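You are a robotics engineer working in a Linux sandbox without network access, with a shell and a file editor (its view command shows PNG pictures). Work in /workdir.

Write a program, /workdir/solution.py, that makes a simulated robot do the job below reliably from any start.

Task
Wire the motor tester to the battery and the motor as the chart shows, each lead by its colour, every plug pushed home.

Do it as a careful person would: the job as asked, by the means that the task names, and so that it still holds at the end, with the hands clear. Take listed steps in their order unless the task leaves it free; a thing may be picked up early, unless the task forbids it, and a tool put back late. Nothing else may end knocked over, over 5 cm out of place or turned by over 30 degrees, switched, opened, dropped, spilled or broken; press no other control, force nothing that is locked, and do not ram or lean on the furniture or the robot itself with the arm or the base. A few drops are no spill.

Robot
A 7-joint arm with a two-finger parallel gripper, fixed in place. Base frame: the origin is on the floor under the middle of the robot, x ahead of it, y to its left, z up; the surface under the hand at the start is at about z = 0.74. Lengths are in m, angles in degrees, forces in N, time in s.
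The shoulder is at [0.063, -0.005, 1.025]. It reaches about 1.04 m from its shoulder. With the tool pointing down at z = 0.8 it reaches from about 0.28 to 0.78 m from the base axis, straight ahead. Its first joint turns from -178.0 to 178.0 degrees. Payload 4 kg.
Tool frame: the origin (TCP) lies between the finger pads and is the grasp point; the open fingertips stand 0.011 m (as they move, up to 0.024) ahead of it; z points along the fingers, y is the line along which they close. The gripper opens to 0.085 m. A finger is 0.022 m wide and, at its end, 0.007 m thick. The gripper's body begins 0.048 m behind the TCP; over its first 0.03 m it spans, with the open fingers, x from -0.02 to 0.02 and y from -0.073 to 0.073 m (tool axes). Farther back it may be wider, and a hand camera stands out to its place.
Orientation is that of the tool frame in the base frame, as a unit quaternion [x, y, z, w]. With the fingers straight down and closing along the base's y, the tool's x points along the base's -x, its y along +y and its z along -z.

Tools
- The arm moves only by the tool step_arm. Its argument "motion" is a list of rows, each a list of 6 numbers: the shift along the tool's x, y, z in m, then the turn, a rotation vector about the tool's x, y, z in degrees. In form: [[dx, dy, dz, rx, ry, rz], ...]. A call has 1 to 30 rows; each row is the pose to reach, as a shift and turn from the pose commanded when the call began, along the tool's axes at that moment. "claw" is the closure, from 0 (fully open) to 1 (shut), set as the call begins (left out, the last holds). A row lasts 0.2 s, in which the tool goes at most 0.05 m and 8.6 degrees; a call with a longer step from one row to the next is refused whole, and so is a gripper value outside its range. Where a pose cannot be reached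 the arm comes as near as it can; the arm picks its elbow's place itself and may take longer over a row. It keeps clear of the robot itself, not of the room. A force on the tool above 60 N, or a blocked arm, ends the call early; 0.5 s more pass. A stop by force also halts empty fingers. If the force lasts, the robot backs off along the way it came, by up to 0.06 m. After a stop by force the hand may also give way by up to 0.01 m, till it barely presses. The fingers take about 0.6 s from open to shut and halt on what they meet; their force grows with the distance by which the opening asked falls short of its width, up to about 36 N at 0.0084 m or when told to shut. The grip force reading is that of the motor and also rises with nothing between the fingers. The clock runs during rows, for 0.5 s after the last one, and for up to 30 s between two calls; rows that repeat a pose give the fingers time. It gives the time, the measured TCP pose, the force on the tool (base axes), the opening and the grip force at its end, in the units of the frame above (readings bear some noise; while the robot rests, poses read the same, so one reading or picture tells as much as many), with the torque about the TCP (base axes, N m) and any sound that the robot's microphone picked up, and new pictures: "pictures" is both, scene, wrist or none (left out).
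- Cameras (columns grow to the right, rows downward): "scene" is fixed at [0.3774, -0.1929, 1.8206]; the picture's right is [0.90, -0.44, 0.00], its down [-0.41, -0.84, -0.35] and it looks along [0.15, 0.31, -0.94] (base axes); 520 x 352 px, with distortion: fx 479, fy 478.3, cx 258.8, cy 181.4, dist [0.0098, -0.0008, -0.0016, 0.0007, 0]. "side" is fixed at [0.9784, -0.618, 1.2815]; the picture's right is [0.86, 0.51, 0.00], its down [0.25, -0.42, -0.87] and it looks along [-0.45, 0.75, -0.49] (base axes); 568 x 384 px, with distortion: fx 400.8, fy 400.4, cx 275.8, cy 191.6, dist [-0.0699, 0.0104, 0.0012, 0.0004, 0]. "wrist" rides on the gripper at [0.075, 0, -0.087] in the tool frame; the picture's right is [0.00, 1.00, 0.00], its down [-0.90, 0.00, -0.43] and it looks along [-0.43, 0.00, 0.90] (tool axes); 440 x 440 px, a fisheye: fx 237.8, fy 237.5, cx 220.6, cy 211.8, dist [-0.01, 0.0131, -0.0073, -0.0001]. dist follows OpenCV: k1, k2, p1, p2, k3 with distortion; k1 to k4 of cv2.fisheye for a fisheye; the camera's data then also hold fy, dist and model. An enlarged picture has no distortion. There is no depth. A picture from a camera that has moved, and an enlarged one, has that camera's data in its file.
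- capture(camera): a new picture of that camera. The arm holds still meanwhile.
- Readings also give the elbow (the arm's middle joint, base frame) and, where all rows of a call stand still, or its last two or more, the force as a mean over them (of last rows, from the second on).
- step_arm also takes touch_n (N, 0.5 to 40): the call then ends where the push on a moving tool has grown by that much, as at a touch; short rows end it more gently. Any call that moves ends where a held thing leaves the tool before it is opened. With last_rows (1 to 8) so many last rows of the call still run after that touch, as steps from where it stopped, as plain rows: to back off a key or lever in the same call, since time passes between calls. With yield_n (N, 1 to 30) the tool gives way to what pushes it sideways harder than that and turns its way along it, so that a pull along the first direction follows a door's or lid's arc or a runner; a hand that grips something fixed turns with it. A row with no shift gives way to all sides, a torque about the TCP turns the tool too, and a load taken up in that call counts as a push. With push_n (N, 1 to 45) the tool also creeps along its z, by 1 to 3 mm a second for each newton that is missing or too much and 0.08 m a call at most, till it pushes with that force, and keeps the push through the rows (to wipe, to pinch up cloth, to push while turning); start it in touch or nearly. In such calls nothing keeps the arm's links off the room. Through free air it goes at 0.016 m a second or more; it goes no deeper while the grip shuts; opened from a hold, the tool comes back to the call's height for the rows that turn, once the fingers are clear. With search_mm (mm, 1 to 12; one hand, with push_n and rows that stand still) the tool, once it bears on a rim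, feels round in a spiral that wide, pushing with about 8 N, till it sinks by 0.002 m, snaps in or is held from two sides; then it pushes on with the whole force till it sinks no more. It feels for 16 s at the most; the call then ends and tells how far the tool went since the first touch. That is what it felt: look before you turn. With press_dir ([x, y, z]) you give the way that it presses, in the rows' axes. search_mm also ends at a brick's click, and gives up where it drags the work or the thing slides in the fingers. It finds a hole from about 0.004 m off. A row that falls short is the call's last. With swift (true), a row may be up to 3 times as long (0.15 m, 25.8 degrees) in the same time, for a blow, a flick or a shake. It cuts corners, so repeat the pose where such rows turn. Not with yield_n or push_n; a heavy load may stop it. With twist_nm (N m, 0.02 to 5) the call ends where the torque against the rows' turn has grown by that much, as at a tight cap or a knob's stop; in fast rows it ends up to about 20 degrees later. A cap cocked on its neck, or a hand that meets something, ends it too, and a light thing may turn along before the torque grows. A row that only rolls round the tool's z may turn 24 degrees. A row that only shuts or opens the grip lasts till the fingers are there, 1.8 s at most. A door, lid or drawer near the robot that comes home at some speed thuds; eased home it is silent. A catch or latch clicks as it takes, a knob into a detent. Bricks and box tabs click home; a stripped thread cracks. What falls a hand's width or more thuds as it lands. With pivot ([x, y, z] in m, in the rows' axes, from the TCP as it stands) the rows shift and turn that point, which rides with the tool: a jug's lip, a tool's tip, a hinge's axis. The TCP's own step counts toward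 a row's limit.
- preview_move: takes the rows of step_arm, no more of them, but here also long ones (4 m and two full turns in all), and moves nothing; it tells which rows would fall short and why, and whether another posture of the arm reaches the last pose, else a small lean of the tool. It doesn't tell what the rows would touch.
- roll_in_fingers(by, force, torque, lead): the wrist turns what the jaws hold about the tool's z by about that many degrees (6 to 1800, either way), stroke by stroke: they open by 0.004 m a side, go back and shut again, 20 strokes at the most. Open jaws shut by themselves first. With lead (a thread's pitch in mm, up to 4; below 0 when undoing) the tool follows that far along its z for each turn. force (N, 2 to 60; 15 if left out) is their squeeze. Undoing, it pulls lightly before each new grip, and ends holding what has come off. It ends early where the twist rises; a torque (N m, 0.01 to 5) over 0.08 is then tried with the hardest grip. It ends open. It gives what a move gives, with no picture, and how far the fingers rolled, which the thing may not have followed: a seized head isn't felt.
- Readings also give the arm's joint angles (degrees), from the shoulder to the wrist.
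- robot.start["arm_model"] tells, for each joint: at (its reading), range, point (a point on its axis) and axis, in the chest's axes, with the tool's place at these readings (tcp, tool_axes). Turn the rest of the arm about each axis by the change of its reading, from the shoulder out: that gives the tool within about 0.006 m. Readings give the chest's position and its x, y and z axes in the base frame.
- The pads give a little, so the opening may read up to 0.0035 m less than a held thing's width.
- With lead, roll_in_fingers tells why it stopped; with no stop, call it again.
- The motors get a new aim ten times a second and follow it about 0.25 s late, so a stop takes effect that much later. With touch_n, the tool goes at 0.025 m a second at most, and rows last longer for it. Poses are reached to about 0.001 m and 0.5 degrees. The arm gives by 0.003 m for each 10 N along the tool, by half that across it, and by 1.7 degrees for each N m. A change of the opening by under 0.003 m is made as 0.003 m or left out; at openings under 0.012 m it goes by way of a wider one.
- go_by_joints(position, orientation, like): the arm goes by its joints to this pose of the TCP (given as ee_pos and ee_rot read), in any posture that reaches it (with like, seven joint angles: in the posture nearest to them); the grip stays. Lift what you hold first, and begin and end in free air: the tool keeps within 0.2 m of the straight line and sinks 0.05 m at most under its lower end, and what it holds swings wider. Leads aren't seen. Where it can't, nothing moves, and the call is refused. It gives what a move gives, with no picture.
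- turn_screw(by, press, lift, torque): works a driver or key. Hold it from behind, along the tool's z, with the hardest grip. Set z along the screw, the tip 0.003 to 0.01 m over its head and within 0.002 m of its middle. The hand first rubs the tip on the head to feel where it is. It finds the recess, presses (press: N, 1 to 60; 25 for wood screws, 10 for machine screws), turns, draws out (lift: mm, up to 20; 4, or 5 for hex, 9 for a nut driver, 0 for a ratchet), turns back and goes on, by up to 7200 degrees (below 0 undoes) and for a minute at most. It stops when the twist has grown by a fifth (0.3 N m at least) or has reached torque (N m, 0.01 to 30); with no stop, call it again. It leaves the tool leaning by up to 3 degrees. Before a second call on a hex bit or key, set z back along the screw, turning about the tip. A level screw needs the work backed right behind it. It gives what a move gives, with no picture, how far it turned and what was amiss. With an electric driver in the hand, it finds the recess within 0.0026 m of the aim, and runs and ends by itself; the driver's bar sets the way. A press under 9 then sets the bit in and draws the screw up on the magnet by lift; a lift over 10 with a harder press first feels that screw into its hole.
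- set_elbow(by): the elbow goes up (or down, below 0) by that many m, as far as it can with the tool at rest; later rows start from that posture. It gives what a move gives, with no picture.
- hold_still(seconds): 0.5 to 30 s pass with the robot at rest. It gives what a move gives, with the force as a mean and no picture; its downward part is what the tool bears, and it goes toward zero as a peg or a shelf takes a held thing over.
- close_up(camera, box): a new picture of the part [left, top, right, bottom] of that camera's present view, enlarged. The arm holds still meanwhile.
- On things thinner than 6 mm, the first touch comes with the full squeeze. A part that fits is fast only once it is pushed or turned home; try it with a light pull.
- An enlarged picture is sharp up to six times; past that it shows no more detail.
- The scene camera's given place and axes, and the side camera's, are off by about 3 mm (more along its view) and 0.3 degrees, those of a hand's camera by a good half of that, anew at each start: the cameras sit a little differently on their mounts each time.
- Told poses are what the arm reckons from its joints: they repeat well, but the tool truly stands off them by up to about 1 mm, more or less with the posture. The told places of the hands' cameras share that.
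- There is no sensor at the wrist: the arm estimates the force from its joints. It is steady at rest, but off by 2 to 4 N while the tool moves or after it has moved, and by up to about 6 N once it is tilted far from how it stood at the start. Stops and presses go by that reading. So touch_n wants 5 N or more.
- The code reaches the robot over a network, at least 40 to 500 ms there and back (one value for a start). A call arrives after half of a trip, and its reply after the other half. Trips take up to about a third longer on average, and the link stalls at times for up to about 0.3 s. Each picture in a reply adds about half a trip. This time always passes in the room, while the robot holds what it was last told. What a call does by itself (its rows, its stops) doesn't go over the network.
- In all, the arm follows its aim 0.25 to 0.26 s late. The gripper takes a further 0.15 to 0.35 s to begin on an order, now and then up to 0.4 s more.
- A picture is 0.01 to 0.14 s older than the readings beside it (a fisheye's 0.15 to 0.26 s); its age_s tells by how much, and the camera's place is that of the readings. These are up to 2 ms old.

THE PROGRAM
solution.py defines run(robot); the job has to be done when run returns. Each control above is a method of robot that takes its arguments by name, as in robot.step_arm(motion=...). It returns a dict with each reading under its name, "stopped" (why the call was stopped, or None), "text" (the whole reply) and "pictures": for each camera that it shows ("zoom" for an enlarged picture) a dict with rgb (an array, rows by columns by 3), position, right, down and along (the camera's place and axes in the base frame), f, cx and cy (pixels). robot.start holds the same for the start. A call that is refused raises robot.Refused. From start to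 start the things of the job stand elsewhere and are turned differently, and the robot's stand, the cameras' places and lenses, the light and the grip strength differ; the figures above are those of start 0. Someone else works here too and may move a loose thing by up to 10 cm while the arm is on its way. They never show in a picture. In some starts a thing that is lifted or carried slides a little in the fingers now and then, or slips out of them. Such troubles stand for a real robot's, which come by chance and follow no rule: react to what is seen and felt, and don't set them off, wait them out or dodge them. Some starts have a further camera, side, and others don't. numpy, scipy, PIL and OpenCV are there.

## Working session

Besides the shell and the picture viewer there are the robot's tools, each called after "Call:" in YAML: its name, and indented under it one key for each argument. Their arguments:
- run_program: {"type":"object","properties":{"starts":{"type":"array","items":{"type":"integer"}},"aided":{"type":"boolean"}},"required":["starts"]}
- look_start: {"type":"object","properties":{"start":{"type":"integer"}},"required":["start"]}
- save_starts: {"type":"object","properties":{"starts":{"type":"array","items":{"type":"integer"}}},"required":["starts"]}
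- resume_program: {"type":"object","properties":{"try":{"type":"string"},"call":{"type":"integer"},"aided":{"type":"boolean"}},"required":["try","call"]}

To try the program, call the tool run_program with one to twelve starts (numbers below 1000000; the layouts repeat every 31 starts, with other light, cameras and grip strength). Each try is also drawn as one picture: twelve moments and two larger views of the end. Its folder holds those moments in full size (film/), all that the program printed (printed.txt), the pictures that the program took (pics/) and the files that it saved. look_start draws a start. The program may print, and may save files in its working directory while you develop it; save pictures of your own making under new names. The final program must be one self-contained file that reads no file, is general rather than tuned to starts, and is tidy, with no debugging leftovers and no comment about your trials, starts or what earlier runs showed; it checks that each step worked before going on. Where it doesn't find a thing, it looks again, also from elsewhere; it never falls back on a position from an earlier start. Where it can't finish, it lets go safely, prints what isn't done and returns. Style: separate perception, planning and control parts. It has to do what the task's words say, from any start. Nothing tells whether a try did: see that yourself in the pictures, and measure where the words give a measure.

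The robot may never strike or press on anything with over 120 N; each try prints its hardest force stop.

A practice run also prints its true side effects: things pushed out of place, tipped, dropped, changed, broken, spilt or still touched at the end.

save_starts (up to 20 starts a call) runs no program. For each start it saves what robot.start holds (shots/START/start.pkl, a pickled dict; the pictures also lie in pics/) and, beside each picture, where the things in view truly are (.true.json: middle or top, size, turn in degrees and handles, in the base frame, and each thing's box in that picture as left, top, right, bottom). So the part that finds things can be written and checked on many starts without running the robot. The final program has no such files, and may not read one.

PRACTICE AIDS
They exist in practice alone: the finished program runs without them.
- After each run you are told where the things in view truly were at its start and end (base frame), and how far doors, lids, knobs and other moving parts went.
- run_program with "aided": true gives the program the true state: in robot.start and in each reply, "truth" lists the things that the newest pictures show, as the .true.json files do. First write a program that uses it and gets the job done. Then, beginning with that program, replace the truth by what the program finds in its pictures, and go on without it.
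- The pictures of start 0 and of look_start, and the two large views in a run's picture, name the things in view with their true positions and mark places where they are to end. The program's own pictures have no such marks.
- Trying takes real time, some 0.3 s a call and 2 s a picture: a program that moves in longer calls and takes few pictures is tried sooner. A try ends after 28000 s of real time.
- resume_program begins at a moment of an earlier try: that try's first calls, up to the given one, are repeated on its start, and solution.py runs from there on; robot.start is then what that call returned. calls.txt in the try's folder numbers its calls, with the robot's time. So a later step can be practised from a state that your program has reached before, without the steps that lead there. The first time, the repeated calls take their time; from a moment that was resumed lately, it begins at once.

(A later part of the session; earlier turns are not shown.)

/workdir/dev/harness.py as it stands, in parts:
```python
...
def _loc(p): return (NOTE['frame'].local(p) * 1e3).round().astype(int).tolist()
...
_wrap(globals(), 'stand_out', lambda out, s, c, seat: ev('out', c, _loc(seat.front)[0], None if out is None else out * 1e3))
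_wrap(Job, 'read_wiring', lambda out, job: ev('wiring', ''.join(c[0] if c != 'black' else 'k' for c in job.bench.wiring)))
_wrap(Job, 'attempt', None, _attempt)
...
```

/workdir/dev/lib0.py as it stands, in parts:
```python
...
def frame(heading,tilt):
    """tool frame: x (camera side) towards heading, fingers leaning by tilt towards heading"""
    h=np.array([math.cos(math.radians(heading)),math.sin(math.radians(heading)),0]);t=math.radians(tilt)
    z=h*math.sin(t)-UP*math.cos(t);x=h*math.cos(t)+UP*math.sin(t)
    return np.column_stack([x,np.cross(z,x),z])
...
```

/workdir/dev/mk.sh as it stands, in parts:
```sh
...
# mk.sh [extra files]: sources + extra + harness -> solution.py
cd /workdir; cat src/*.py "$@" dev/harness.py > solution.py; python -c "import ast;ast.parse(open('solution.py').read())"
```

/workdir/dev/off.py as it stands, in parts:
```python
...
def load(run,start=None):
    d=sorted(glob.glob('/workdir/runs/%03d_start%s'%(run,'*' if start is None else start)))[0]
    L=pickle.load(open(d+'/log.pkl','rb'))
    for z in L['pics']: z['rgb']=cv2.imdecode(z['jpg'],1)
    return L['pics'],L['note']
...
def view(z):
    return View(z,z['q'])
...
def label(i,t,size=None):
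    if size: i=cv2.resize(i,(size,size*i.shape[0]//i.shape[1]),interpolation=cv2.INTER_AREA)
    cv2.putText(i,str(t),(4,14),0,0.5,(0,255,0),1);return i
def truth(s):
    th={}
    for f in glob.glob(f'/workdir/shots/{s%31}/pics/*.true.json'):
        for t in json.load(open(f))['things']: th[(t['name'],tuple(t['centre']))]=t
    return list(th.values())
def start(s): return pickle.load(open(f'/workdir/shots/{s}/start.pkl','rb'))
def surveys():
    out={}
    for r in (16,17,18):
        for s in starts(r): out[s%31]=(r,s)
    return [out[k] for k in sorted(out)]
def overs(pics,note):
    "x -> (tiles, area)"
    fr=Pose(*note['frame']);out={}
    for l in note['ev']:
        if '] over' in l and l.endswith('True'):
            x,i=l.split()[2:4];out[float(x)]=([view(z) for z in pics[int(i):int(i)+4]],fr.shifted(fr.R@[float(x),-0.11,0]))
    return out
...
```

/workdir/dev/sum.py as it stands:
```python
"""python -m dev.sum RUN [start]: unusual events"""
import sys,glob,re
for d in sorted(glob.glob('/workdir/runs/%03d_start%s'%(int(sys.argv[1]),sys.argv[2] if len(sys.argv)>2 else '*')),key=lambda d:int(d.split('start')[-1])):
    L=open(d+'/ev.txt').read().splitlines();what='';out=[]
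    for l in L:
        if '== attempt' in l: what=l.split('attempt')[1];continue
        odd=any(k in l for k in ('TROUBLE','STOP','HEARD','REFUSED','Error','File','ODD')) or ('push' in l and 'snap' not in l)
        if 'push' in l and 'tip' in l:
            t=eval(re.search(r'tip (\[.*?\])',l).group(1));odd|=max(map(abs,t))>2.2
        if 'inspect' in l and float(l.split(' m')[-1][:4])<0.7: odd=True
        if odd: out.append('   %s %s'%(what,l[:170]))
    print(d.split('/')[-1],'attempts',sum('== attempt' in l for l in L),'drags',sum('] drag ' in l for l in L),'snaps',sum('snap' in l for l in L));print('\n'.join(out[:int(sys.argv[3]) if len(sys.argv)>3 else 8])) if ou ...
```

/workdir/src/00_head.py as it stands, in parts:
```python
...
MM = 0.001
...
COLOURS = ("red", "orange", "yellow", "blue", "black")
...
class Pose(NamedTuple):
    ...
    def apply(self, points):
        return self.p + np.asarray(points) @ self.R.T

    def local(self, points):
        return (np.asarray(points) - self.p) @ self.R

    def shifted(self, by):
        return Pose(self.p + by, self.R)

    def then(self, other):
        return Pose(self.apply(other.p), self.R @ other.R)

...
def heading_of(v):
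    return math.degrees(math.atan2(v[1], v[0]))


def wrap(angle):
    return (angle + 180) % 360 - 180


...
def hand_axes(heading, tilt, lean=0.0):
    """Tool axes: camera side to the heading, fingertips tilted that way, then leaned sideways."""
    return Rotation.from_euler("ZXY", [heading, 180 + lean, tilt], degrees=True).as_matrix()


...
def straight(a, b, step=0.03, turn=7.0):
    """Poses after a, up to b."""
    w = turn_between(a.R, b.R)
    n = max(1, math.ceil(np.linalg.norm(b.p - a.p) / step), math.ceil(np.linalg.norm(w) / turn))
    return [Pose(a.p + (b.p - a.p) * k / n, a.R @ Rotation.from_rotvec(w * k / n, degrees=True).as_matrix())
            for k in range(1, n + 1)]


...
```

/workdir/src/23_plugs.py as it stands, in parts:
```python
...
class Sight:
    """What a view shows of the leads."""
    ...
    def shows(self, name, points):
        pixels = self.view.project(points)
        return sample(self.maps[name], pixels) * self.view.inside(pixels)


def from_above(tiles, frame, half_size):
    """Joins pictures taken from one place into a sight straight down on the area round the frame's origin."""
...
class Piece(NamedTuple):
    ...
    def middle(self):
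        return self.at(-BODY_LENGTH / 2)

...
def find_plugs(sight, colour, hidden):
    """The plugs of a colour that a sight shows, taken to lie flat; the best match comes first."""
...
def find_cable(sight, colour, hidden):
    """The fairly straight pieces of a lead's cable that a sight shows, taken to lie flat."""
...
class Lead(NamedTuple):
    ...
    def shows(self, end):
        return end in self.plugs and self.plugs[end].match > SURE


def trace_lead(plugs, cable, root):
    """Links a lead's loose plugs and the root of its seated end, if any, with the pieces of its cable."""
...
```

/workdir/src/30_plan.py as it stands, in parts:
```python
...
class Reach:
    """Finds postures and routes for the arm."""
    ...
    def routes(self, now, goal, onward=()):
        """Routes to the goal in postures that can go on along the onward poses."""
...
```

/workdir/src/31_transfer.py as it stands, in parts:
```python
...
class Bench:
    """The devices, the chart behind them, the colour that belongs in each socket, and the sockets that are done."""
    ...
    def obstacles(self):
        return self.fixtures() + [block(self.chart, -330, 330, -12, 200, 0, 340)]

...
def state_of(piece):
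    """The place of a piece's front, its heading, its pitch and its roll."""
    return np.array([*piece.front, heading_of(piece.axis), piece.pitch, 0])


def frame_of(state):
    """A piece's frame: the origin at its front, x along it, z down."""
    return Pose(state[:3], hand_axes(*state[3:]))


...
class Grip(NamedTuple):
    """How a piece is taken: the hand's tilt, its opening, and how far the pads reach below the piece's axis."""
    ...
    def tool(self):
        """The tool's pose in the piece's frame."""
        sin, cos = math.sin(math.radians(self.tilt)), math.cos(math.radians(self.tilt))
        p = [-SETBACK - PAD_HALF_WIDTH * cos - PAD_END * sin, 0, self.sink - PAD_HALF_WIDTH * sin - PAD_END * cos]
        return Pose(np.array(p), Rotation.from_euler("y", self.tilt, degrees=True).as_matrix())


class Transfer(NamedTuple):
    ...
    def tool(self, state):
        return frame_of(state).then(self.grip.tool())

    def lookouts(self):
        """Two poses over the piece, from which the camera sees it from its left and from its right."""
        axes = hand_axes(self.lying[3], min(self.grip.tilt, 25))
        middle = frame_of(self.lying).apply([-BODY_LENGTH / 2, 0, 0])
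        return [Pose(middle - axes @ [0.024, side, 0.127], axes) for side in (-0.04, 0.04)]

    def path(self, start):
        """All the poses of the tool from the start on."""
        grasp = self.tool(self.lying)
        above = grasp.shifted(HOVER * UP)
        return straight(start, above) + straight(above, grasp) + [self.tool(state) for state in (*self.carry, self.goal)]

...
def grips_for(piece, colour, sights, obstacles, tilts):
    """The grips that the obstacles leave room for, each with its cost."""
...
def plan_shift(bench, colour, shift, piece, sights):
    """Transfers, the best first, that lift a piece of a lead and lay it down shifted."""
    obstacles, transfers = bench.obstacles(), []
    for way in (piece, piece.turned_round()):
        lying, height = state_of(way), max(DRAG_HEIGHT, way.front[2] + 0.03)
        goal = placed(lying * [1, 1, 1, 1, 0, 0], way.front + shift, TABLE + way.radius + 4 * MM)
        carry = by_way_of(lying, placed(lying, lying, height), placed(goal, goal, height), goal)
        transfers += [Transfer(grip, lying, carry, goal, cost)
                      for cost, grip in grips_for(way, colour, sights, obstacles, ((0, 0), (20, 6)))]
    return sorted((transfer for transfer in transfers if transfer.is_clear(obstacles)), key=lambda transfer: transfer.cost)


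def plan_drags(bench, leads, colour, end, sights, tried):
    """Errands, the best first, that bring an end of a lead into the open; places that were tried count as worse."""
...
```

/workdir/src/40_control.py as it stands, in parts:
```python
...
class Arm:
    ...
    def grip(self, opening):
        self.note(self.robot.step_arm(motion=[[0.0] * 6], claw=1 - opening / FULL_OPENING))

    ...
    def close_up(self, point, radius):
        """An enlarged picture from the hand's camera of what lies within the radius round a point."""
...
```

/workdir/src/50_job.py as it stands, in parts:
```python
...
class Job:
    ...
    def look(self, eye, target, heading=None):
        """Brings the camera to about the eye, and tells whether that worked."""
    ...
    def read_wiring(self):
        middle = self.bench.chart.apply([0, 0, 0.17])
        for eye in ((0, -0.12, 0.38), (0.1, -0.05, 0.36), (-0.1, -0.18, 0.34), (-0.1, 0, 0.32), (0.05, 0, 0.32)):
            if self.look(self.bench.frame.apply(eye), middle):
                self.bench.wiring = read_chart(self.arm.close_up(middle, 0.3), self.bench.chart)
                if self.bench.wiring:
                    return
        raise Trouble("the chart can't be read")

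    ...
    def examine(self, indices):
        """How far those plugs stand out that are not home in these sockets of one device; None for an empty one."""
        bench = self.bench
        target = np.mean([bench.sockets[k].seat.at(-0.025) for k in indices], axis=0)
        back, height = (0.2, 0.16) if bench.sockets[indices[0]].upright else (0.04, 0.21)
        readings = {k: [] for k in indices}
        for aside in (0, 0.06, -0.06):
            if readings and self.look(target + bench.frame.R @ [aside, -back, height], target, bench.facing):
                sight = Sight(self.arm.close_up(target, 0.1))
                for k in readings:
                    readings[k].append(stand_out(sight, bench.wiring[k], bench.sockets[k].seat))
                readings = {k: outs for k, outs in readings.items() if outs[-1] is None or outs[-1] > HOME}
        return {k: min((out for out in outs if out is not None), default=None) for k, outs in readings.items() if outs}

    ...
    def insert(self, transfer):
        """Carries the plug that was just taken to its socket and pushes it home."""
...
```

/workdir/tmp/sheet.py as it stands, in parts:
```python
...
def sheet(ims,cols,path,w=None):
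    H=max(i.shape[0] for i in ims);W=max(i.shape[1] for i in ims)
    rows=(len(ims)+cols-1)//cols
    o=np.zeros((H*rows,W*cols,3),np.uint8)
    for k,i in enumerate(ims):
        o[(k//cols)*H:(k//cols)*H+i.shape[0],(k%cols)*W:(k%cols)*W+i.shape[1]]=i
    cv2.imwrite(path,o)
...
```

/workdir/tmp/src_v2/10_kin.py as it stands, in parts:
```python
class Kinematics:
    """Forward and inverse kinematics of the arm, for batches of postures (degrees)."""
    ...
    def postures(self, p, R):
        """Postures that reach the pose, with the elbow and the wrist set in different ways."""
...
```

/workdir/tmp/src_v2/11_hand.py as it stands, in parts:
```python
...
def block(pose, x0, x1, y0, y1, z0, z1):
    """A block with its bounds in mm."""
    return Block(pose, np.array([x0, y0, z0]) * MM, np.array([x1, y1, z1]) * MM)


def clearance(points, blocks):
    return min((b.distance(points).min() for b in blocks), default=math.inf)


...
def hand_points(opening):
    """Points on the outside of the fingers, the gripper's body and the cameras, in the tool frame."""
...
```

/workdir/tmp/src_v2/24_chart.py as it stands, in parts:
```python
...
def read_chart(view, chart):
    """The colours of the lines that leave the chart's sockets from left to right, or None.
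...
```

View /workdir/tmp/a.png

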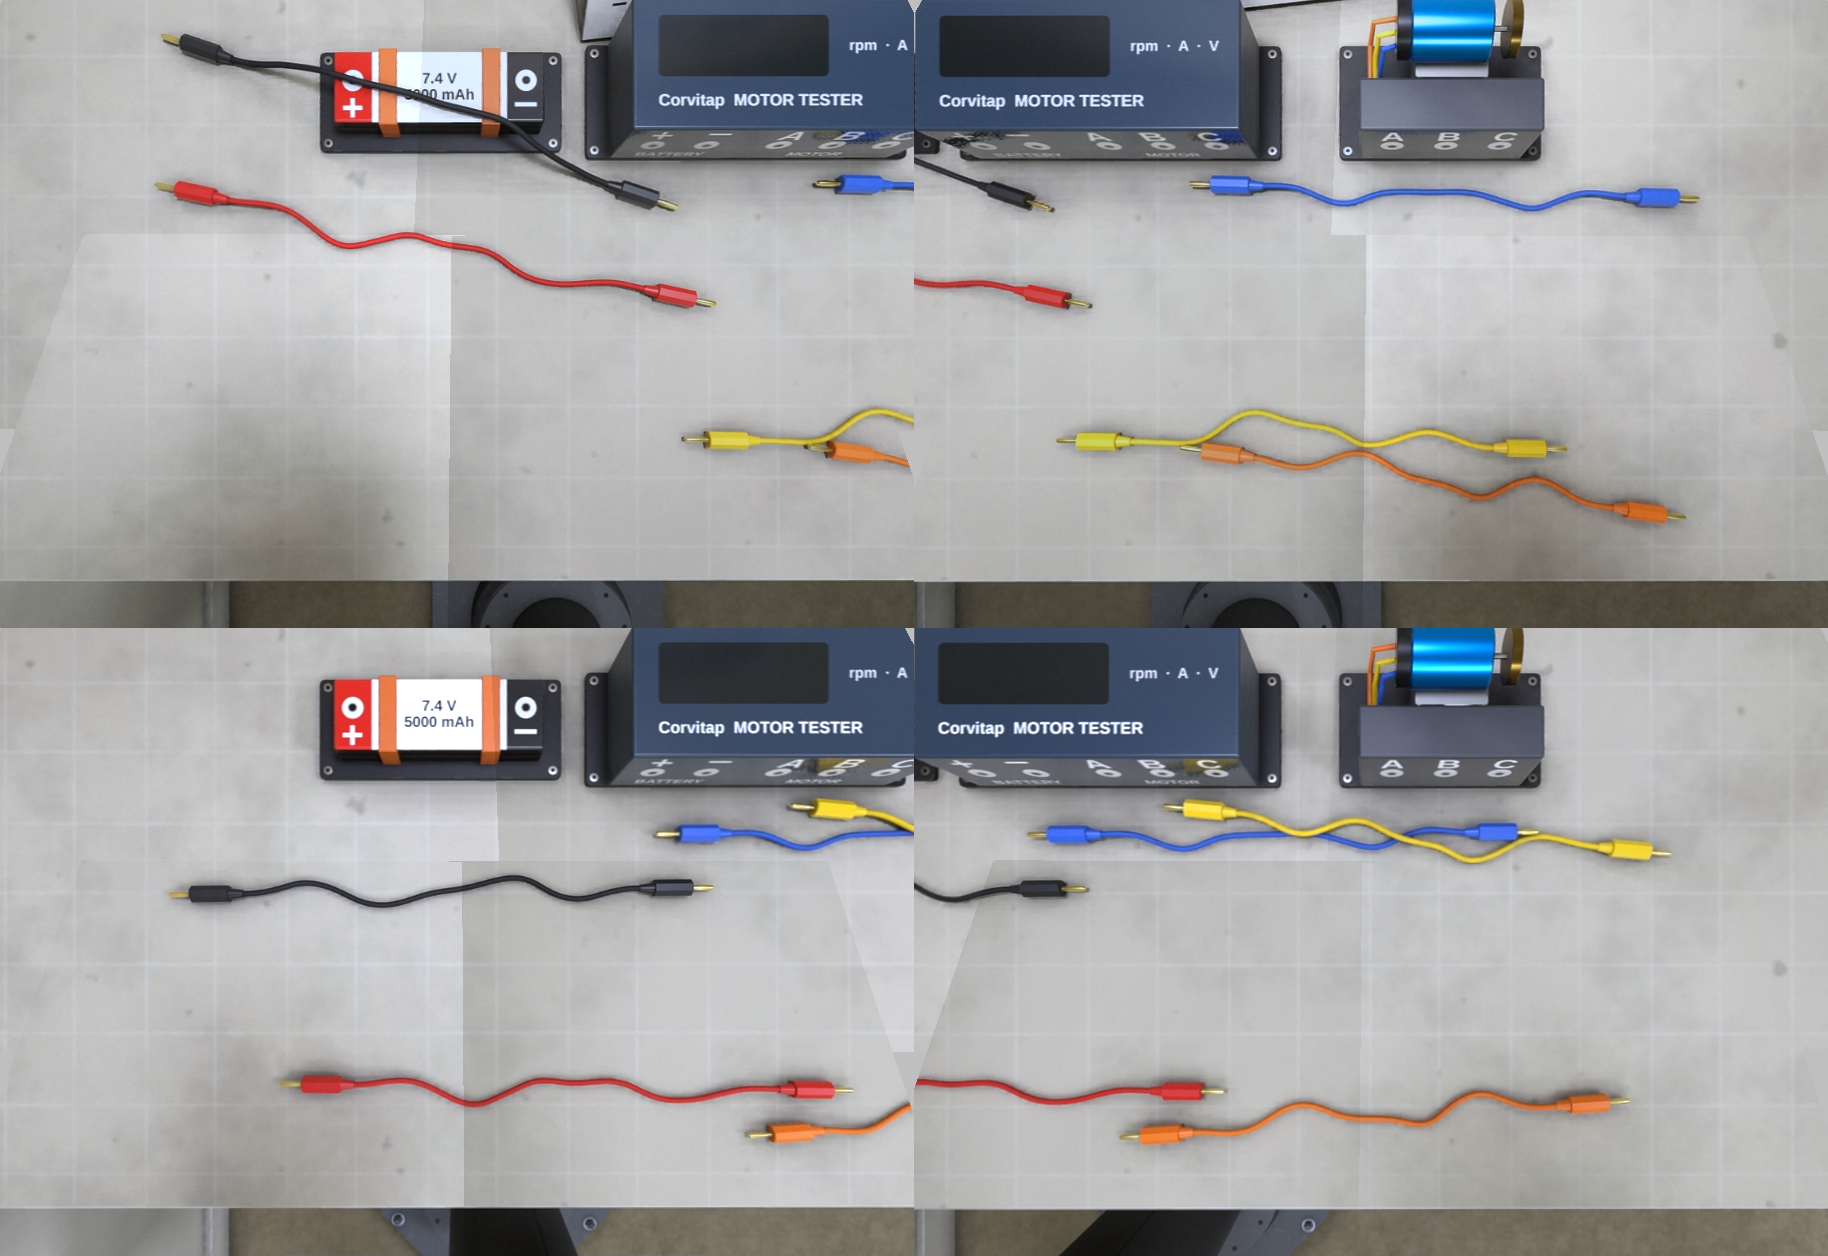

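```bash
cd /workdir && cat > tmp/w2.py <<'E'
import sys; sys.path.insert(0,'/workdir')
from dev.off import *
from dev.t_plan import WIRING
for r,s in surveys():
    pics,note=load(r,s);bench=Bench({k:Pose(*v) for k,v in note['poses'].items()})
    print(s%31,bench.frame.p.round(2),round(bench.facing),end=' | ')
r,s,c=17,36,'black'
pics,note=load(r,s);o=overs(pics,note);bench=Bench({k:Pose(*v) for k,v in note['poses'].items()});bench.wiring=WIRING
sights=[from_above(*o[x],(0.32,0.22)) for x in (0.17,-0.21)]
leads={c:trace_lead([p for si in sights for p in find_plugs(si,c,bench.devices)],[p for si in sights for p in find_cable(si,c,bench.devices)],None) for c in COLOURS}
reach=Reach(Kinematics(start(s%31)))
er=plan_drags(bench,leads,c,1,sights,[])[0]
print(er.piece.middle,np.linalg.norm(er.piece.middle[:2]),heading_of(er.piece.middle),heading_of(er.piece.axis))
for t in er.plan(er.piece,sights):
    a,b=t.lookouts()
    print(t.grip,t.cost,t.lying[3],len(reach.kinematics.postures(*a)),len(reach.kinematics.postures(*b)),len(reach.kinematics.postures(*t.tool(t.lying))),len(reach.routes(pics[-1]['q'],a)),len(reach.routes(pics[-1]['q'],a,straight(a,b)+t.path(b))))
E
python tmp/w2.py; grep -n "black" runs/015_start5/ev.txt | head -20
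```

```text
0 [0.58 0.24 0.74] 45 | 1 [0.47 0.35 0.74] 45 | 2 [0.51 0.39 0.74] 45 | 3 [0.51 0.38 0.74] 45 | 4 [0.61 0.35 0.74] 45 | 5 [0.51 0.46 0.74] 45 | 6 [0.58 0.38 0.74] 45 | 7 [0.58 0.31 0.74] 45 | 8 [ 0.53 -0.09  0.74] 0 | 9 [0.58 0.38 0.74] 45 | 10 [0.47 0.35 0.74] 45 | 11 [0.61 0.28 0.74] 45 | 12 [0.58 0.38 0.74] 45 | 13 [0.54 0.42 0.74] 45 | 14 [0.54 0.28 0.74] 45 | 15 [0.51 0.46 0.74] 45 | 16 [0.54 0.42 0.74] 45 | 17 [0.58 0.24 0.74] 45 | 18 [0.54 0.28 0.74] 45 | 19 [0.51 0.38 0.74] 45 | 20 [0.54 0.35 0.74] 45 | 21 [0.51 0.38 0.74] 45 | 22 [0.58 0.24 0.74] 45 | 23 [ 0.53 -0.14  0.74] 0 | 24 [0.61 0.35 0.74] 45 | 25 [0.58 0.24 0.74] 45 | 26 [0.61 0.35 0.74] 45 | 27 [0.61 0.35 0.74] 45 | 28 [ 0.53 -0.14  0.74] 0 | 29 [ 0.53 -0.04  0.74] 0 | 30 [0.54 0.28 0.74] 45 | [0.28489155 0.78366453 0.7457    ] 0.8338424850281664 70.0218899256598 116.25
Grip(tilt=0, opening=0.02, sink=np.float64(0.0047)) 11.563345909118652 116.25 0 0 0 0 0
Grip(tilt=20, opening=0.02, sink=np.float64(0.0047)) 17.880521774291992 116.25 0 13 12 0 0
Grip(tilt=0, opening=0.02, sink=np.float64(0.0047)) 32.071685791015625 -63.750000000000014 0 0 0 0 0
Grip(tilt=20, opening=0.02, sink=np.float64(0.0047)) 38.29555892944336 -63.750000000000014 0 0 0 0 0
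52:[316|541|p105] == attempt black 3
58:[349|587|p121] == attempt black 3
64:[382|634|p137] == attempt black 3
70:[415|681|p153] == attempt black 3
75:[442|715|p169] == attempt black 3
81:[474|761|p185] == attempt black 3
87:[507|808|p201] == attempt black 1
92:[540|856|p217] == attempt black 1
97:[573|904|p233] == attempt black 1
102:[606|950|p249] == attempt black 1
107:[639|997|p265] == attempt black 1
112:[672|1044|p281] == attempt black 1
```

```bash
cd /workdir && python - <<'E'
s=open('src/31_transfer.py').read()
s=s.replace("""        axes = hand_axes(self.lying[3], min(self.grip.tilt, 25))
""","""        outward = abs(wrap(self.lying[3] - heading_of(self.lying))) < 60
        axes = hand_axes(self.lying[3], self.grip.tilt if outward else min(self.grip.tilt, 25))
""")
s=s.replace("((0, 0), (20, 6)))]","((0, 0), (20, 6), (40, 12)))]")
open('src/31_transfer.py','w').write(s)
E
python tmp/w2.py | tail -7
cat > dev/t_chart.py <<'E'
from dev.off import *
import os
from multiprocessing import Pool
def one(d):
    L=pickle.load(open(d+'/log.pkl','rb'))
    if not isinstance(L,dict) or 'poses' not in L['note']: return
    bench=Bench({k:Pose(*v) for k,v in L['note']['poses'].items()});out=[]
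    for z in L['pics']:
        if 'read_wiring' in z.get('stack',[z.get('tag')]):
            z['rgb']=cv2.imdecode(z['jpg'],1);base=z['rgb'].astype(np.float32);r=[]
            for g in (1,.6,1.3):
                z['rgb']=np.clip(base*g,0,255).astype(np.uint8)
                w=read_chart(view(z),bench.chart);w=w and ''.join(c[0] if c!='black' else 'k' for c in w)
                r.append('.' if w=='rkrkbyobyo' else str(w))
            out.append(','.join(r))
    return d.split('/')[-1]+' '+' '.join(out)
if __name__=='__main__':
    ds=[d for d in sorted(glob.glob('/workdir/runs/*')) if os.path.exists(d+'/log.pkl') and int(d.split('/')[-1][:3])>=int(sys.argv[1])]
    with Pool(2) as p: print(' | '.join(x for x in p.map(one,ds) if x))
E
time python -m dev.t_chart 14
```

```text
0 [0.58 0.24 0.74] 45 | 1 [0.47 0.35 0.74] 45 | 2 [0.51 0.39 0.74] 45 | 3 [0.51 0.38 0.74] 45 | 4 [0.61 0.35 0.74] 45 | 5 [0.51 0.46 0.74] 45 | 6 [0.58 0.38 0.74] 45 | 7 [0.58 0.31 0.74] 45 | 8 [ 0.53 -0.09  0.74] 0 | 9 [0.58 0.38 0.74] 45 | 10 [0.47 0.35 0.74] 45 | 11 [0.61 0.28 0.74] 45 | 12 [0.58 0.38 0.74] 45 | 13 [0.54 0.42 0.74] 45 | 14 [0.54 0.28 0.74] 45 | 15 [0.51 0.46 0.74] 45 | 16 [0.54 0.42 0.74] 45 | 17 [0.58 0.24 0.74] 45 | 18 [0.54 0.28 0.74] 45 | 19 [0.51 0.38 0.74] 45 | 20 [0.54 0.35 0.74] 45 | 21 [0.51 0.38 0.74] 45 | 22 [0.58 0.24 0.74] 45 | 23 [ 0.53 -0.14  0.74] 0 | 24 [0.61 0.35 0.74] 45 | 25 [0.58 0.24 0.74] 45 | 26 [0.61 0.35 0.74] 45 | 27 [0.61 0.35 0.74] 45 | 28 [ 0.53 -0.14  0.74] 0 | 29 [ 0.53 -0.04  0.74] 0 | 30 [0.54 0.28 0.74] 45 | [0.28489155 0.78366453 0.7457    ] 0.8338424850281664 70.0218899256598 116.25
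Grip(tilt=0, opening=0.02, sink=np.float64(0.0047)) 11.563345909118652 116.25 0 0 0 0 0
Grip(tilt=20, opening=0.02, sink=np.float64(0.0047)) 17.880521774291992 116.25 0 13 12 0 0
Grip(tilt=0, opening=0.02, sink=np.float64(0.0047)) 32.071685791015625 -63.750000000000014 0 0 0 0 0
Grip(tilt=20, opening=0.02, sink=np.float64(0.0047)) 38.29555892944336 -63.750000000000014 0 0 0 0 0
Grip(tilt=40, opening=0.02, sink=np.float64(0.0047)) 44.450294494628906 -63.750000000000014 0 0 0 0 0
014_start0 .,.,. | 014_start19 None,None,None .,.,. | 015_start1 None,None,None .,.,. | 015_start10 .,.,. | 015_start2 .,.,. | 015_start3 .,.,. | 015_start4 .,.,None | 015_start5 .,.,. | 015_start6 .,.,. | 015_start7 .,.,. | 015_start8 .,.,. | 015_start9 .,.,. | 016_start11 .,.,. | 016_start13 None,None,None .,.,. | 016_start14 .,.,. | 016_start15 .,.,. | 016_start16 None,None,None None,None,None .,.,None | 016_start17 .,.,. | 016_start18 .,.,. | 016_start20 .,.,. | 016_start21 .,.,. | 016_start22 .,.,. | 016_start23 .,.,. | 016_start24 .,.,. | 017_start16 None,None,None .,.,None | 017_start31 .,.,. | 017_start32 .,.,. | 017_start33 None,None,None .,.,. | 017_start34 .,.,None | 017_start35 .,.,. | 017_start36 .,.,. | 017_start37 .,.,. | 017_start38 .,.,. | 017_start39 .,.,. | 017_start40 .,.,. | 017_start41 None,None,None .,.,. | 018_start25 None,None,None None,None,None .,.,None | 018_start26 .,.,None | 018_start27 .,.,. | 018_start28 .,.,. | 018_start30 .,.,. | 018_start43 .,.,. | 018_start50 .,.,. | 018_start60 .,.,.
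real	0m25.159s
user	0m42.512s
sys	0m0.951s
```

```bash
cd /workdir && cat > tmp/w3.py <<'E'
import sys; sys.path.insert(0,'/workdir')
from dev.off import *
ims=[]
for r,s in ((14,19),(15,1),(16,13),(16,16),(17,33),(17,41),(18,25)):
    pics,note=load(r,s)
    for z in pics:
        if 'read_wiring' in z['stack']: ims.append(label(bgr(z),f'{r}_{s}',400))
sheet(ims,4,'tmp/a.png');print(z['rgb'].shape)
E
python tmp/w3.py
```

```text
(440, 440, 3)
```

View /workdir/tmp/a.png

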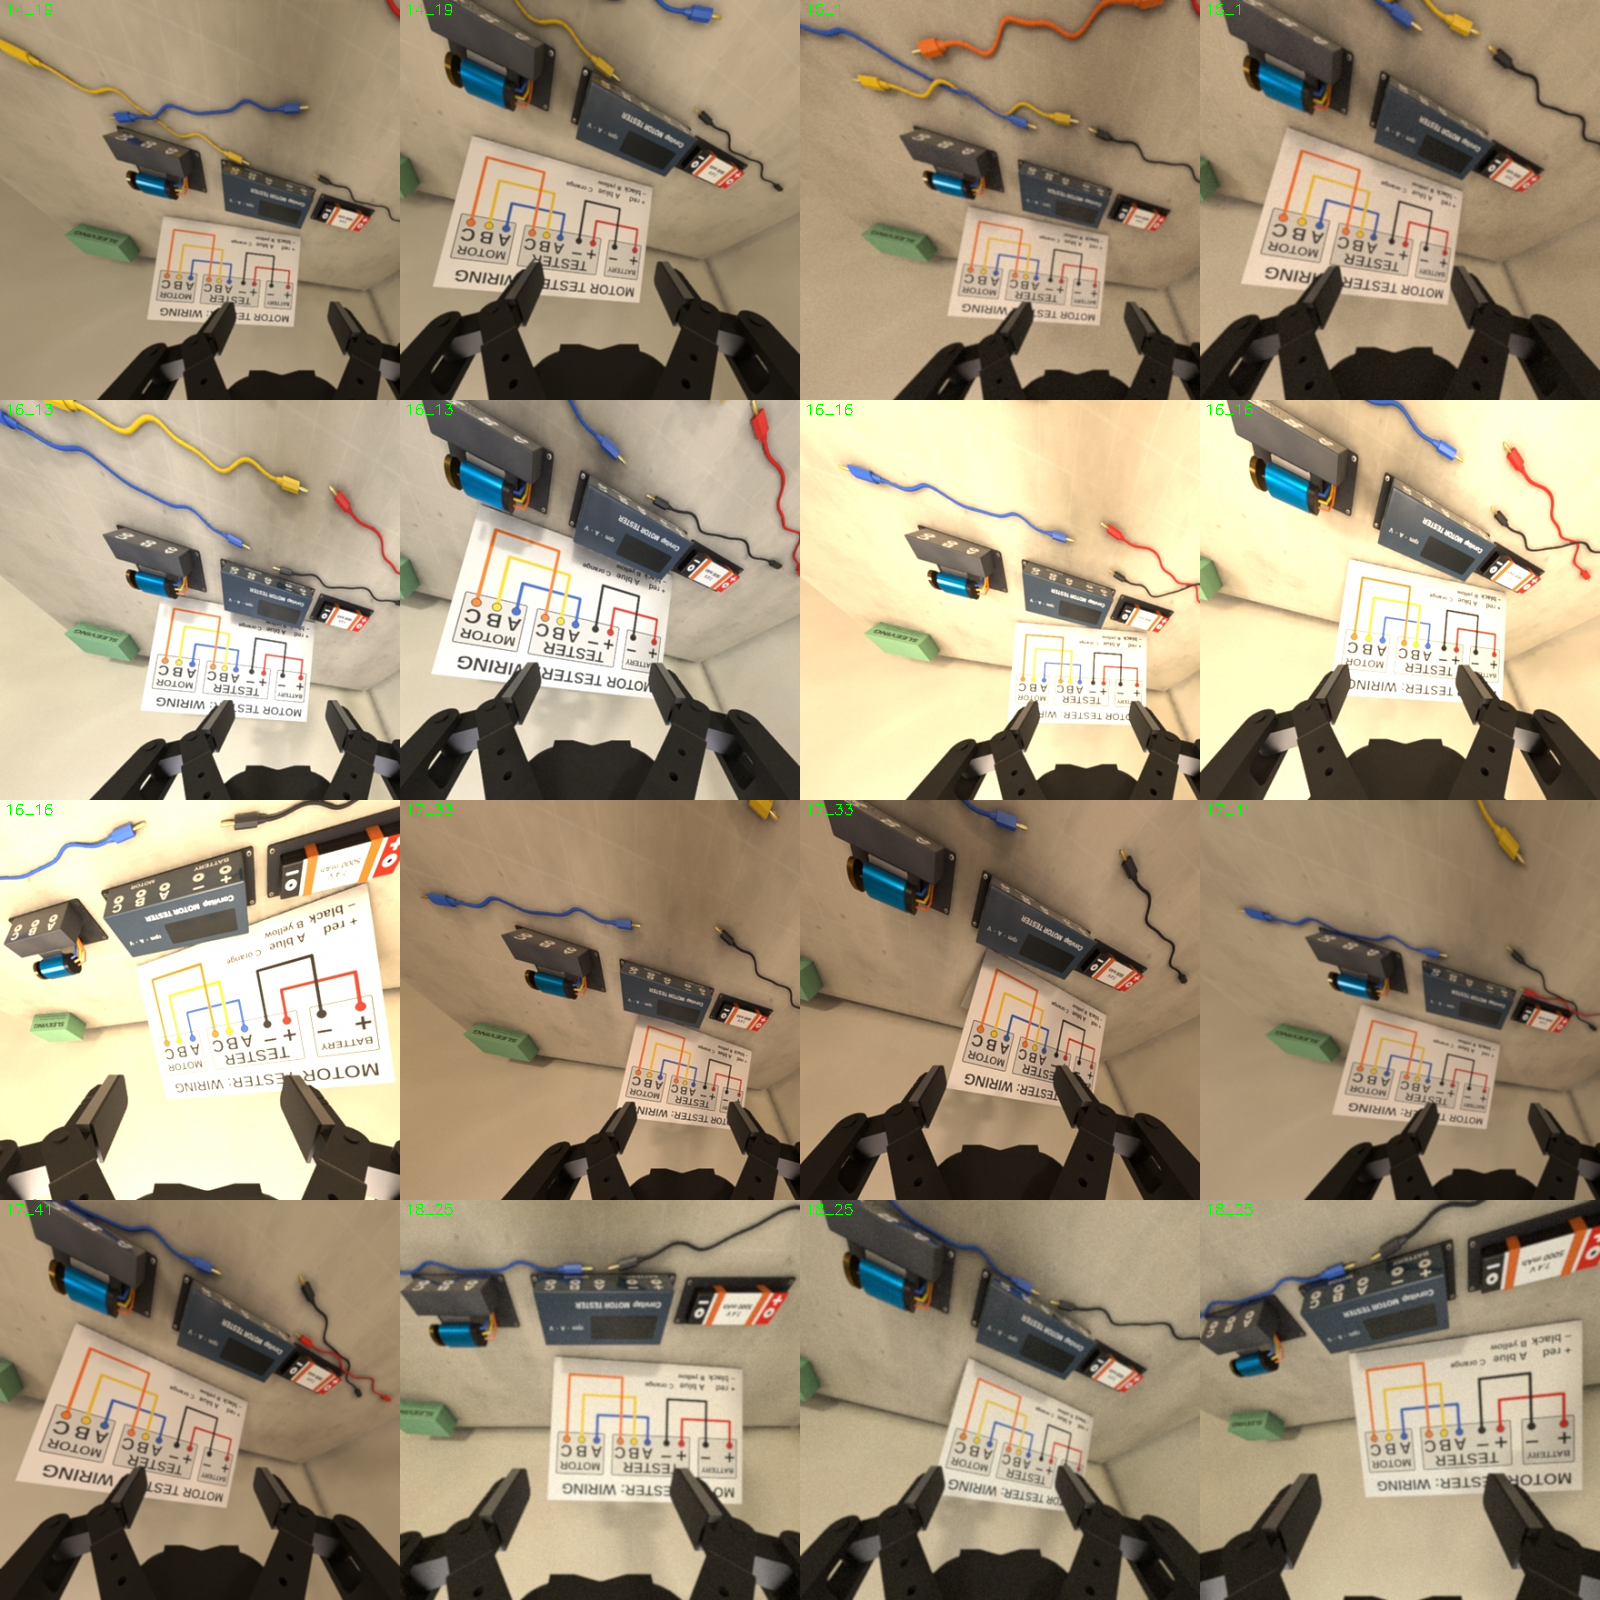

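```bash
cd /workdir && cat > src/24_chart.py <<'E'
# ---- The chart -------------------------------------------------------------------------

def read_chart(views, chart):
    """The colours of the lines that leave the chart's sockets from left to right, or None.

    The sockets stand in the order of those on the bench: battery, tester, motor.
    """
    sights, votes = [Sight(view) for view in views], Counter()
    across = np.arange(-0.36, 0.36, MM)
    for slope, height in itertools.product(np.arange(-0.16, 0.17, 0.04), np.arange(0.06, 0.3, 3 * MM)):
        points = chart.apply(np.column_stack([across, 0 * across, height + slope * across]))
        ink = np.max([[sight.shows(colour, points) for colour in COLOURS] for sight in sights], axis=0)
        edges = np.flatnonzero(np.diff(ink.sum(axis=0) > 0.5, prepend=False, append=False)).reshape(-1, 2)
        lines = [COLOURS[ink[:, a:b].sum(axis=1).argmax()] for a, b in edges if 2 <= b - a <= 18]
        for row in (tuple(lines[k:k + 10]) for k in range(len(lines) - 9)):
            if sorted(row[2:7]) == sorted(row[:2] + row[7:]) == sorted(COLOURS):
                votes[row] += 1
    row, count = max(votes.items(), key=lambda item: item[1], default=(None, 0))
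    return row if count >= 8 and count > 0.8 * votes.total() else None


E
python - <<'E'
s=open('src/50_job.py').read()
s=s.replace("""        middle = self.bench.chart.apply([0, 0, 0.17])
        for eye in ((0, -0.12, 0.38), (0.1, -0.05, 0.36), (-0.1, -0.18, 0.34), (-0.1, 0, 0.32), (0.05, 0, 0.32)):
            if self.look(self.bench.frame.apply(eye), middle):
                self.bench.wiring = read_chart(self.arm.close_up(middle, 0.3), self.bench.chart)
                if self.bench.wiring:
                    return
""","""        bench = self.bench
        for eye in ((-0.05, -0.15, 0.34), (0.1, -0.05, 0.36), (-0.1, -0.18, 0.34), (-0.1, 0, 0.32), (0.05, 0, 0.32)):
            if self.look(bench.frame.apply(eye), bench.chart.apply([0, 0, 0.17])):
                tiles = [self.arm.close_up(bench.chart.apply([x, 0, 0.17]), 0.13) for x in (-0.18, 0, 0.18)]
                bench.wiring = read_chart(tiles, bench.chart)
                if bench.wiring:
                    return
""")
open('src/50_job.py','w').write(s)
s=open('dev/sum.py').read()
s=s.replace("float(l.split(' m')[-1][:4])<0.7","float(re.search(r' m(-?[0-9.]+)\\)',l).group(1))<0.65")
s=s.replace("        if odd:","        if '] out ' in l and ('None' in l or abs(float(l.split()[-1]))>1): odd=True\n        if odd:")
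open('dev/sum.py','w').write(s)
E
cat >> tmp/w2.py <<'E'
for way in (er.piece,):
    for cost,grip in grips_for(way,c,sights,bench.obstacles(),((0,0),(20,6),(40,12))): print(cost,grip)
    g=frame_of(state_of(way)).then(Grip(40,.02,.0047).tool())
    print([round(clearance(g.apply(hand_points(.02)),[b])*1e3) for b in bench.obstacles()])
E
python tmp/w2.py | tail -4
```

```text
Grip(tilt=40, opening=0.02, sink=np.float64(0.0047)) 44.450294494628906 -63.750000000000014 0 0 0 0 0
11.563345909118652 Grip(tilt=0, opening=0.02, sink=np.float64(0.0047))
17.880521774291992 Grip(tilt=20, opening=0.02, sink=np.float64(0.0047))
[145, 157, 17, 42, 393, 393, 395, 0]
```

```bash
cd /workdir && cat > tmp/w4.py <<'E'
import sys; sys.path.insert(0,'/workdir')
from dev.off import *
print({t['name'] for t in truth(5)})
for r,s in surveys():
    pics,note=load(r,s);fr=Pose(*note['poses']['tester'])
    for t in truth(s):
        if 'chart' in t['name'] or 'sleev' in t['name'].lower(): print(s%31,t['name'],(fr.local(np.array(t['centre']))*1e3).round(),t.get('size'),t.get('turn'),end=' | ')
    print()
E
python tmp/w4.py | head -40
```

```text
{'black plug', 'yellow lead', 'red lead', 'yellow plug', 'blue plug', 'red plug', 'black lead', 'blue lead', 'orange plug', 'orange lead'}
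0 wiring chart [ 15. 207. 133.] [0.42, 0.193, 0.265] None | 

2 wiring chart [-131.  225.  133.] [0.42, 0.193, 0.265] None | 





8 wiring chart [104. 229. 133.] [0.42, 0.193, 0.265] None | 








17 wiring chart [ 44. 226. 133.] [0.42, 0.193, 0.265] None | 
18 wiring chart [ 50. 219. 133.] [0.42, 0.193, 0.265] None | 



22 wiring chart [-83. 228. 133.] [0.42, 0.193, 0.265] None | 
23 wiring chart [-135.  257.  133.] [0.42, 0.193, 0.265] None | 
```

```bash
cd /workdir && cat > src/24_chart.py <<'E'
# ---- The chart -------------------------------------------------------------------------

def read_chart(views, plane):
    """The colours of the lines that leave the chart's sockets from left to right, and their middle's x; or None.

    The sockets stand in the order of those on the bench: battery, tester, motor.
    """
    sights, readings = [Sight(view) for view in views], []
    across = np.arange(-0.36, 0.36, MM)
    for slope, height in itertools.product(np.arange(-0.16, 0.17, 0.04), np.arange(0.06, 0.3, 3 * MM)):
        points = plane.apply(np.column_stack([across, 0 * across, height + slope * across]))
        ink = np.max([[sight.shows(colour, points) for colour in COLOURS] for sight in sights], axis=0)
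        edges = np.flatnonzero(np.diff(ink.sum(axis=0) > 0.5, prepend=False, append=False)).reshape(-1, 2)
        edges = [(a, b) for a, b in edges if 2 <= b - a <= 18]
        lines = [COLOURS[ink[:, a:b].sum(axis=1).argmax()] for a, b in edges]
        for k in range(len(lines) - 9):
            row = tuple(lines[k:k + 10])
            if sorted(row[2:7]) == sorted(row[:2] + row[7:]) == sorted(COLOURS):
                readings.append((row, across[(edges[k][0] + edges[k + 9][1]) // 2]))
    for row, count in Counter(row for row, _ in readings).items():
        if count >= 8 and count > 0.8 * len(readings):
            return row, np.median([middle for _, middle in readings])
    return None


E
python - <<'E'
s=open('src/50_job.py').read()
s=s.replace("""                tiles = [self.arm.close_up(bench.chart.apply([x, 0, 0.17]), 0.13) for x in (-0.18, 0, 0.18)]
                bench.wiring = read_chart(tiles, bench.chart)
                if bench.wiring:
                    return
""","""                tiles = [self.arm.close_up(bench.chart.apply([x, 0, 0.17]), 0.13) for x in (-0.19, 0, 0.19)]
                reading = read_chart(tiles, bench.chart)
                if reading:
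                    bench.wiring, middle = reading
                    bench.chart = bench.chart.shifted(middle * bench.chart.R[:, 0])
                    return
""")
open('src/50_job.py','w').write(s)
s=open('src/31_transfer.py').read()
s=s.replace("block(self.chart, -330, 330, -12, 200, 0, 340)","block(self.chart, -245, 245, -12, 200, 0, 340)")
open('src/31_transfer.py','w').write(s)
s=open('dev/harness.py').read()
s=s.replace("for c in job.bench.wiring)))","for c in job.bench.wiring), _loc(job.bench.chart.p)))")
open('dev/harness.py','w').write(s)
E
dev/mk.sh && echo ok
```

```text
ok
```

Call:
run_program:
  starts: [5,6,23]

```text
start 5: the program ran to its end; ended at 901 s after 447 calls; force stops 0; side effects: none; picture: runs/025_start5/film.png
truly, at the start (base frame, m): black lead middle [0.361, 0.642, 0.763]; black plug middle [0.284, 0.788, 0.746], turned -144.0 degrees; black plug middle [0.432, 0.493, 0.746], turned -141.0 degrees; red lead middle [0.303, 0.57, 0.743]; red plug middle [0.21, 0.718, 0.746], turned -150.0 degrees; red plug middle [0.4, 0.425, 0.746], turned 38.0 degrees; blue lead middle [0.645, 0.281, 0.743]; blue plug middle [0.542, 0.394, 0.746], turned -138.0 degrees; blue plug middle [0.752, 0.171, 0.746], turned 44.0 degrees; yellow lead middle [0.46, 0.228, 0.743]; yellow plug middle [0.349, 0.333, 0.746], turned -150.0 degrees; yellow plug middle [0.562, 0.113, 0.746], turned 73.0 degrees; orange lead middle [0.499, 0.145, 0.743]; orange plug middle [0.405, 0.266, 0.746], turned 45.0 degrees; orange plug middle [0.589, 0.022, 0.746], turned -147.0 degrees
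truly, at the end (base frame, m): black lead middle [0.404, 0.503, 0.787]; black plug middle [0.421, 0.602, 0.78], turned 117.0 degrees; black plug middle [0.466, 0.482, 0.774], turned -45.0 degrees; red lead middle [0.37, 0.574, 0.793]; red plug middle [0.341, 0.683, 0.781], turned 45.0 degrees; red plug middle [0.441, 0.506, 0.774], turned 98.0 degrees; blue lead middle [0.515, 0.336, 0.765]; blue plug middle [0.499, 0.448, 0.774], turned -51.0 degrees; blue plug middle [0.629, 0.318, 0.774], turned -72.0 degrees; yellow lead middle [0.539, 0.309, 0.767]; yellow plug middle [0.524, 0.423, 0.774], turned -78.0 degrees; yellow plug middle [0.654, 0.293, 0.774], turned -29.0 degrees; orange lead middle [0.563, 0.284, 0.769]; orange plug middle [0.549, 0.399, 0.774], turned -152.0 degrees; orange plug middle [0.679, 0.269, 0.774], turned 40.0 degrees
seated 10 cpu 30

start 6: the program ran to its end; ended at 985 s after 563 calls; force stops 0; side effects: none; picture: runs/025_start6/film.png
truly, at the start (base frame, m): black lead middle [0.465, 0.445, 0.743]; black plug middle [0.33, 0.539, 0.746], turned 110.0 degrees; black plug middle [0.6, 0.35, 0.746], turned -149.0 degrees; red lead middle [0.295, 0.419, 0.743]; red plug middle [0.148, 0.514, 0.746], turned -125.0 degrees; red plug middle [0.445, 0.329, 0.746], turned 63.0 degrees; blue lead middle [0.714, 0.159, 0.743]; blue plug middle [0.596, 0.256, 0.746], turned -128.0 degrees; blue plug middle [0.836, 0.067, 0.746], turned 53.0 degrees; yellow lead middle [0.608, 0.25, 0.75]; yellow plug middle [0.485, 0.341, 0.746], turned 48.0 degrees; yellow plug middle [0.73, 0.159, 0.746], turned -126.0 degrees; orange lead middle [0.573, 0.259, 0.743]; orange plug middle [0.513, 0.4, 0.746], turned 24.0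 degrees; orange plug middle [0.626, 0.115, 0.746], turned -163.0 degrees
truly, at the end (base frame, m): black lead middle [0.468, 0.436, 0.806]; black plug middle [0.492, 0.532, 0.78], turned -151.0 degrees; black plug middle [0.537, 0.411, 0.774], turned 135.0 degrees; red lead middle [0.429, 0.494, 0.803]; red plug middle [0.411, 0.612, 0.78], turned -13.0 degrees; red plug middle [0.512, 0.436, 0.774], turned -22.0 degrees; blue lead middle [0.585, 0.265, 0.765]; blue plug middle [0.57, 0.377, 0.774], turned -57.0 degrees; blue plug middle [0.7, 0.247, 0.774], turned -40.0 degrees; yellow lead middle [0.612, 0.237, 0.769]; yellow plug middle [0.595, 0.353, 0.774], turned -45.0 degrees; yellow plug middle [0.725, 0.223, 0.774], turned 5.0 degrees; orange lead middle [0.633, 0.213, 0.769]; orange plug middle [0.619, 0.328, 0.774], turned 128.0 degrees; orange plug middle [0.749, 0.198, 0.774], turned -25.0 degrees
seated 10 cpu 54

start 23: the program ran to its end; ended at 916 s after 486 calls; force stops 0; side effects: none; picture: runs/025_start23/film.png
truly, at the start (base frame, m): black lead middle [0.456, 0.084, 0.743]; black plug middle [0.454, 0.25, 0.746], turned 28.0 degrees; black plug middle [0.458, -0.08, 0.746], turned 104.0 degrees; red lead middle [0.316, -0.003, 0.743]; red plug middle [0.321, 0.172, 0.746], turned 176.0 degrees; red plug middle [0.317, -0.178, 0.746], turned 5.0 degrees; blue lead middle [0.494, -0.245, 0.743]; blue plug middle [0.496, -0.092, 0.746], turned 178.0 degrees; blue plug middle [0.498, -0.398, 0.746], turned 4.0 degrees; yellow lead middle [0.495, -0.339, 0.745]; yellow plug middle [0.514, -0.186, 0.746], turned 163.0 degrees; yellow plug middle [0.485, -0.491, 0.746], turned 164.0 degrees; orange lead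 middle [0.3, -0.309, 0.743]; orange plug middle [0.286, -0.156, 0.746], turned 4.0 degrees; orange plug middle [0.308, -0.461, 0.746], turned -180.0 degrees; wiring chart middle [0.788, -0.001, 0.873], turned -97.0 degrees
truly, at the end (base frame, m): black lead middle [0.499, -0.025, 0.794]; black plug middle [0.574, 0.028, 0.78], turned -61.0 degrees; black plug middle [0.52, -0.089, 0.774], turned 33.0 degrees; red lead middle [0.503, 0.046, 0.804]; red plug middle [0.574, 0.142, 0.78], turned -60.0 degrees; red plug middle [0.52, -0.054, 0.774], turned 89.0 degrees; blue lead middle [0.452, -0.224, 0.769]; blue plug middle [0.52, -0.136, 0.774], turned 90.0 degrees; blue plug middle [0.52, -0.32, 0.774], turned 94.0 degrees; yellow lead middle [0.451, -0.26, 0.764]; yellow plug middle [0.52, -0.171, 0.774], turned 96.0 degrees; yellow plug middle [0.52, -0.355, 0.774], turned -118.0 degrees; orange lead middle [0.449, -0.296, 0.769]; orange plug middle [0.52, -0.206, 0.774], turned -43.0 degrees; orange plug middle [0.52, -0.39, 0.774], turned -62.0 degrees; wiring chart middle [0.788, -0.001, 0.873], turned -97.0 degrees
The black lead to the battery: the carry was cut short: stopped in row 4: the held thing left the tool; the commanded pose is now the measured one.
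seated 10 cpu 42
```

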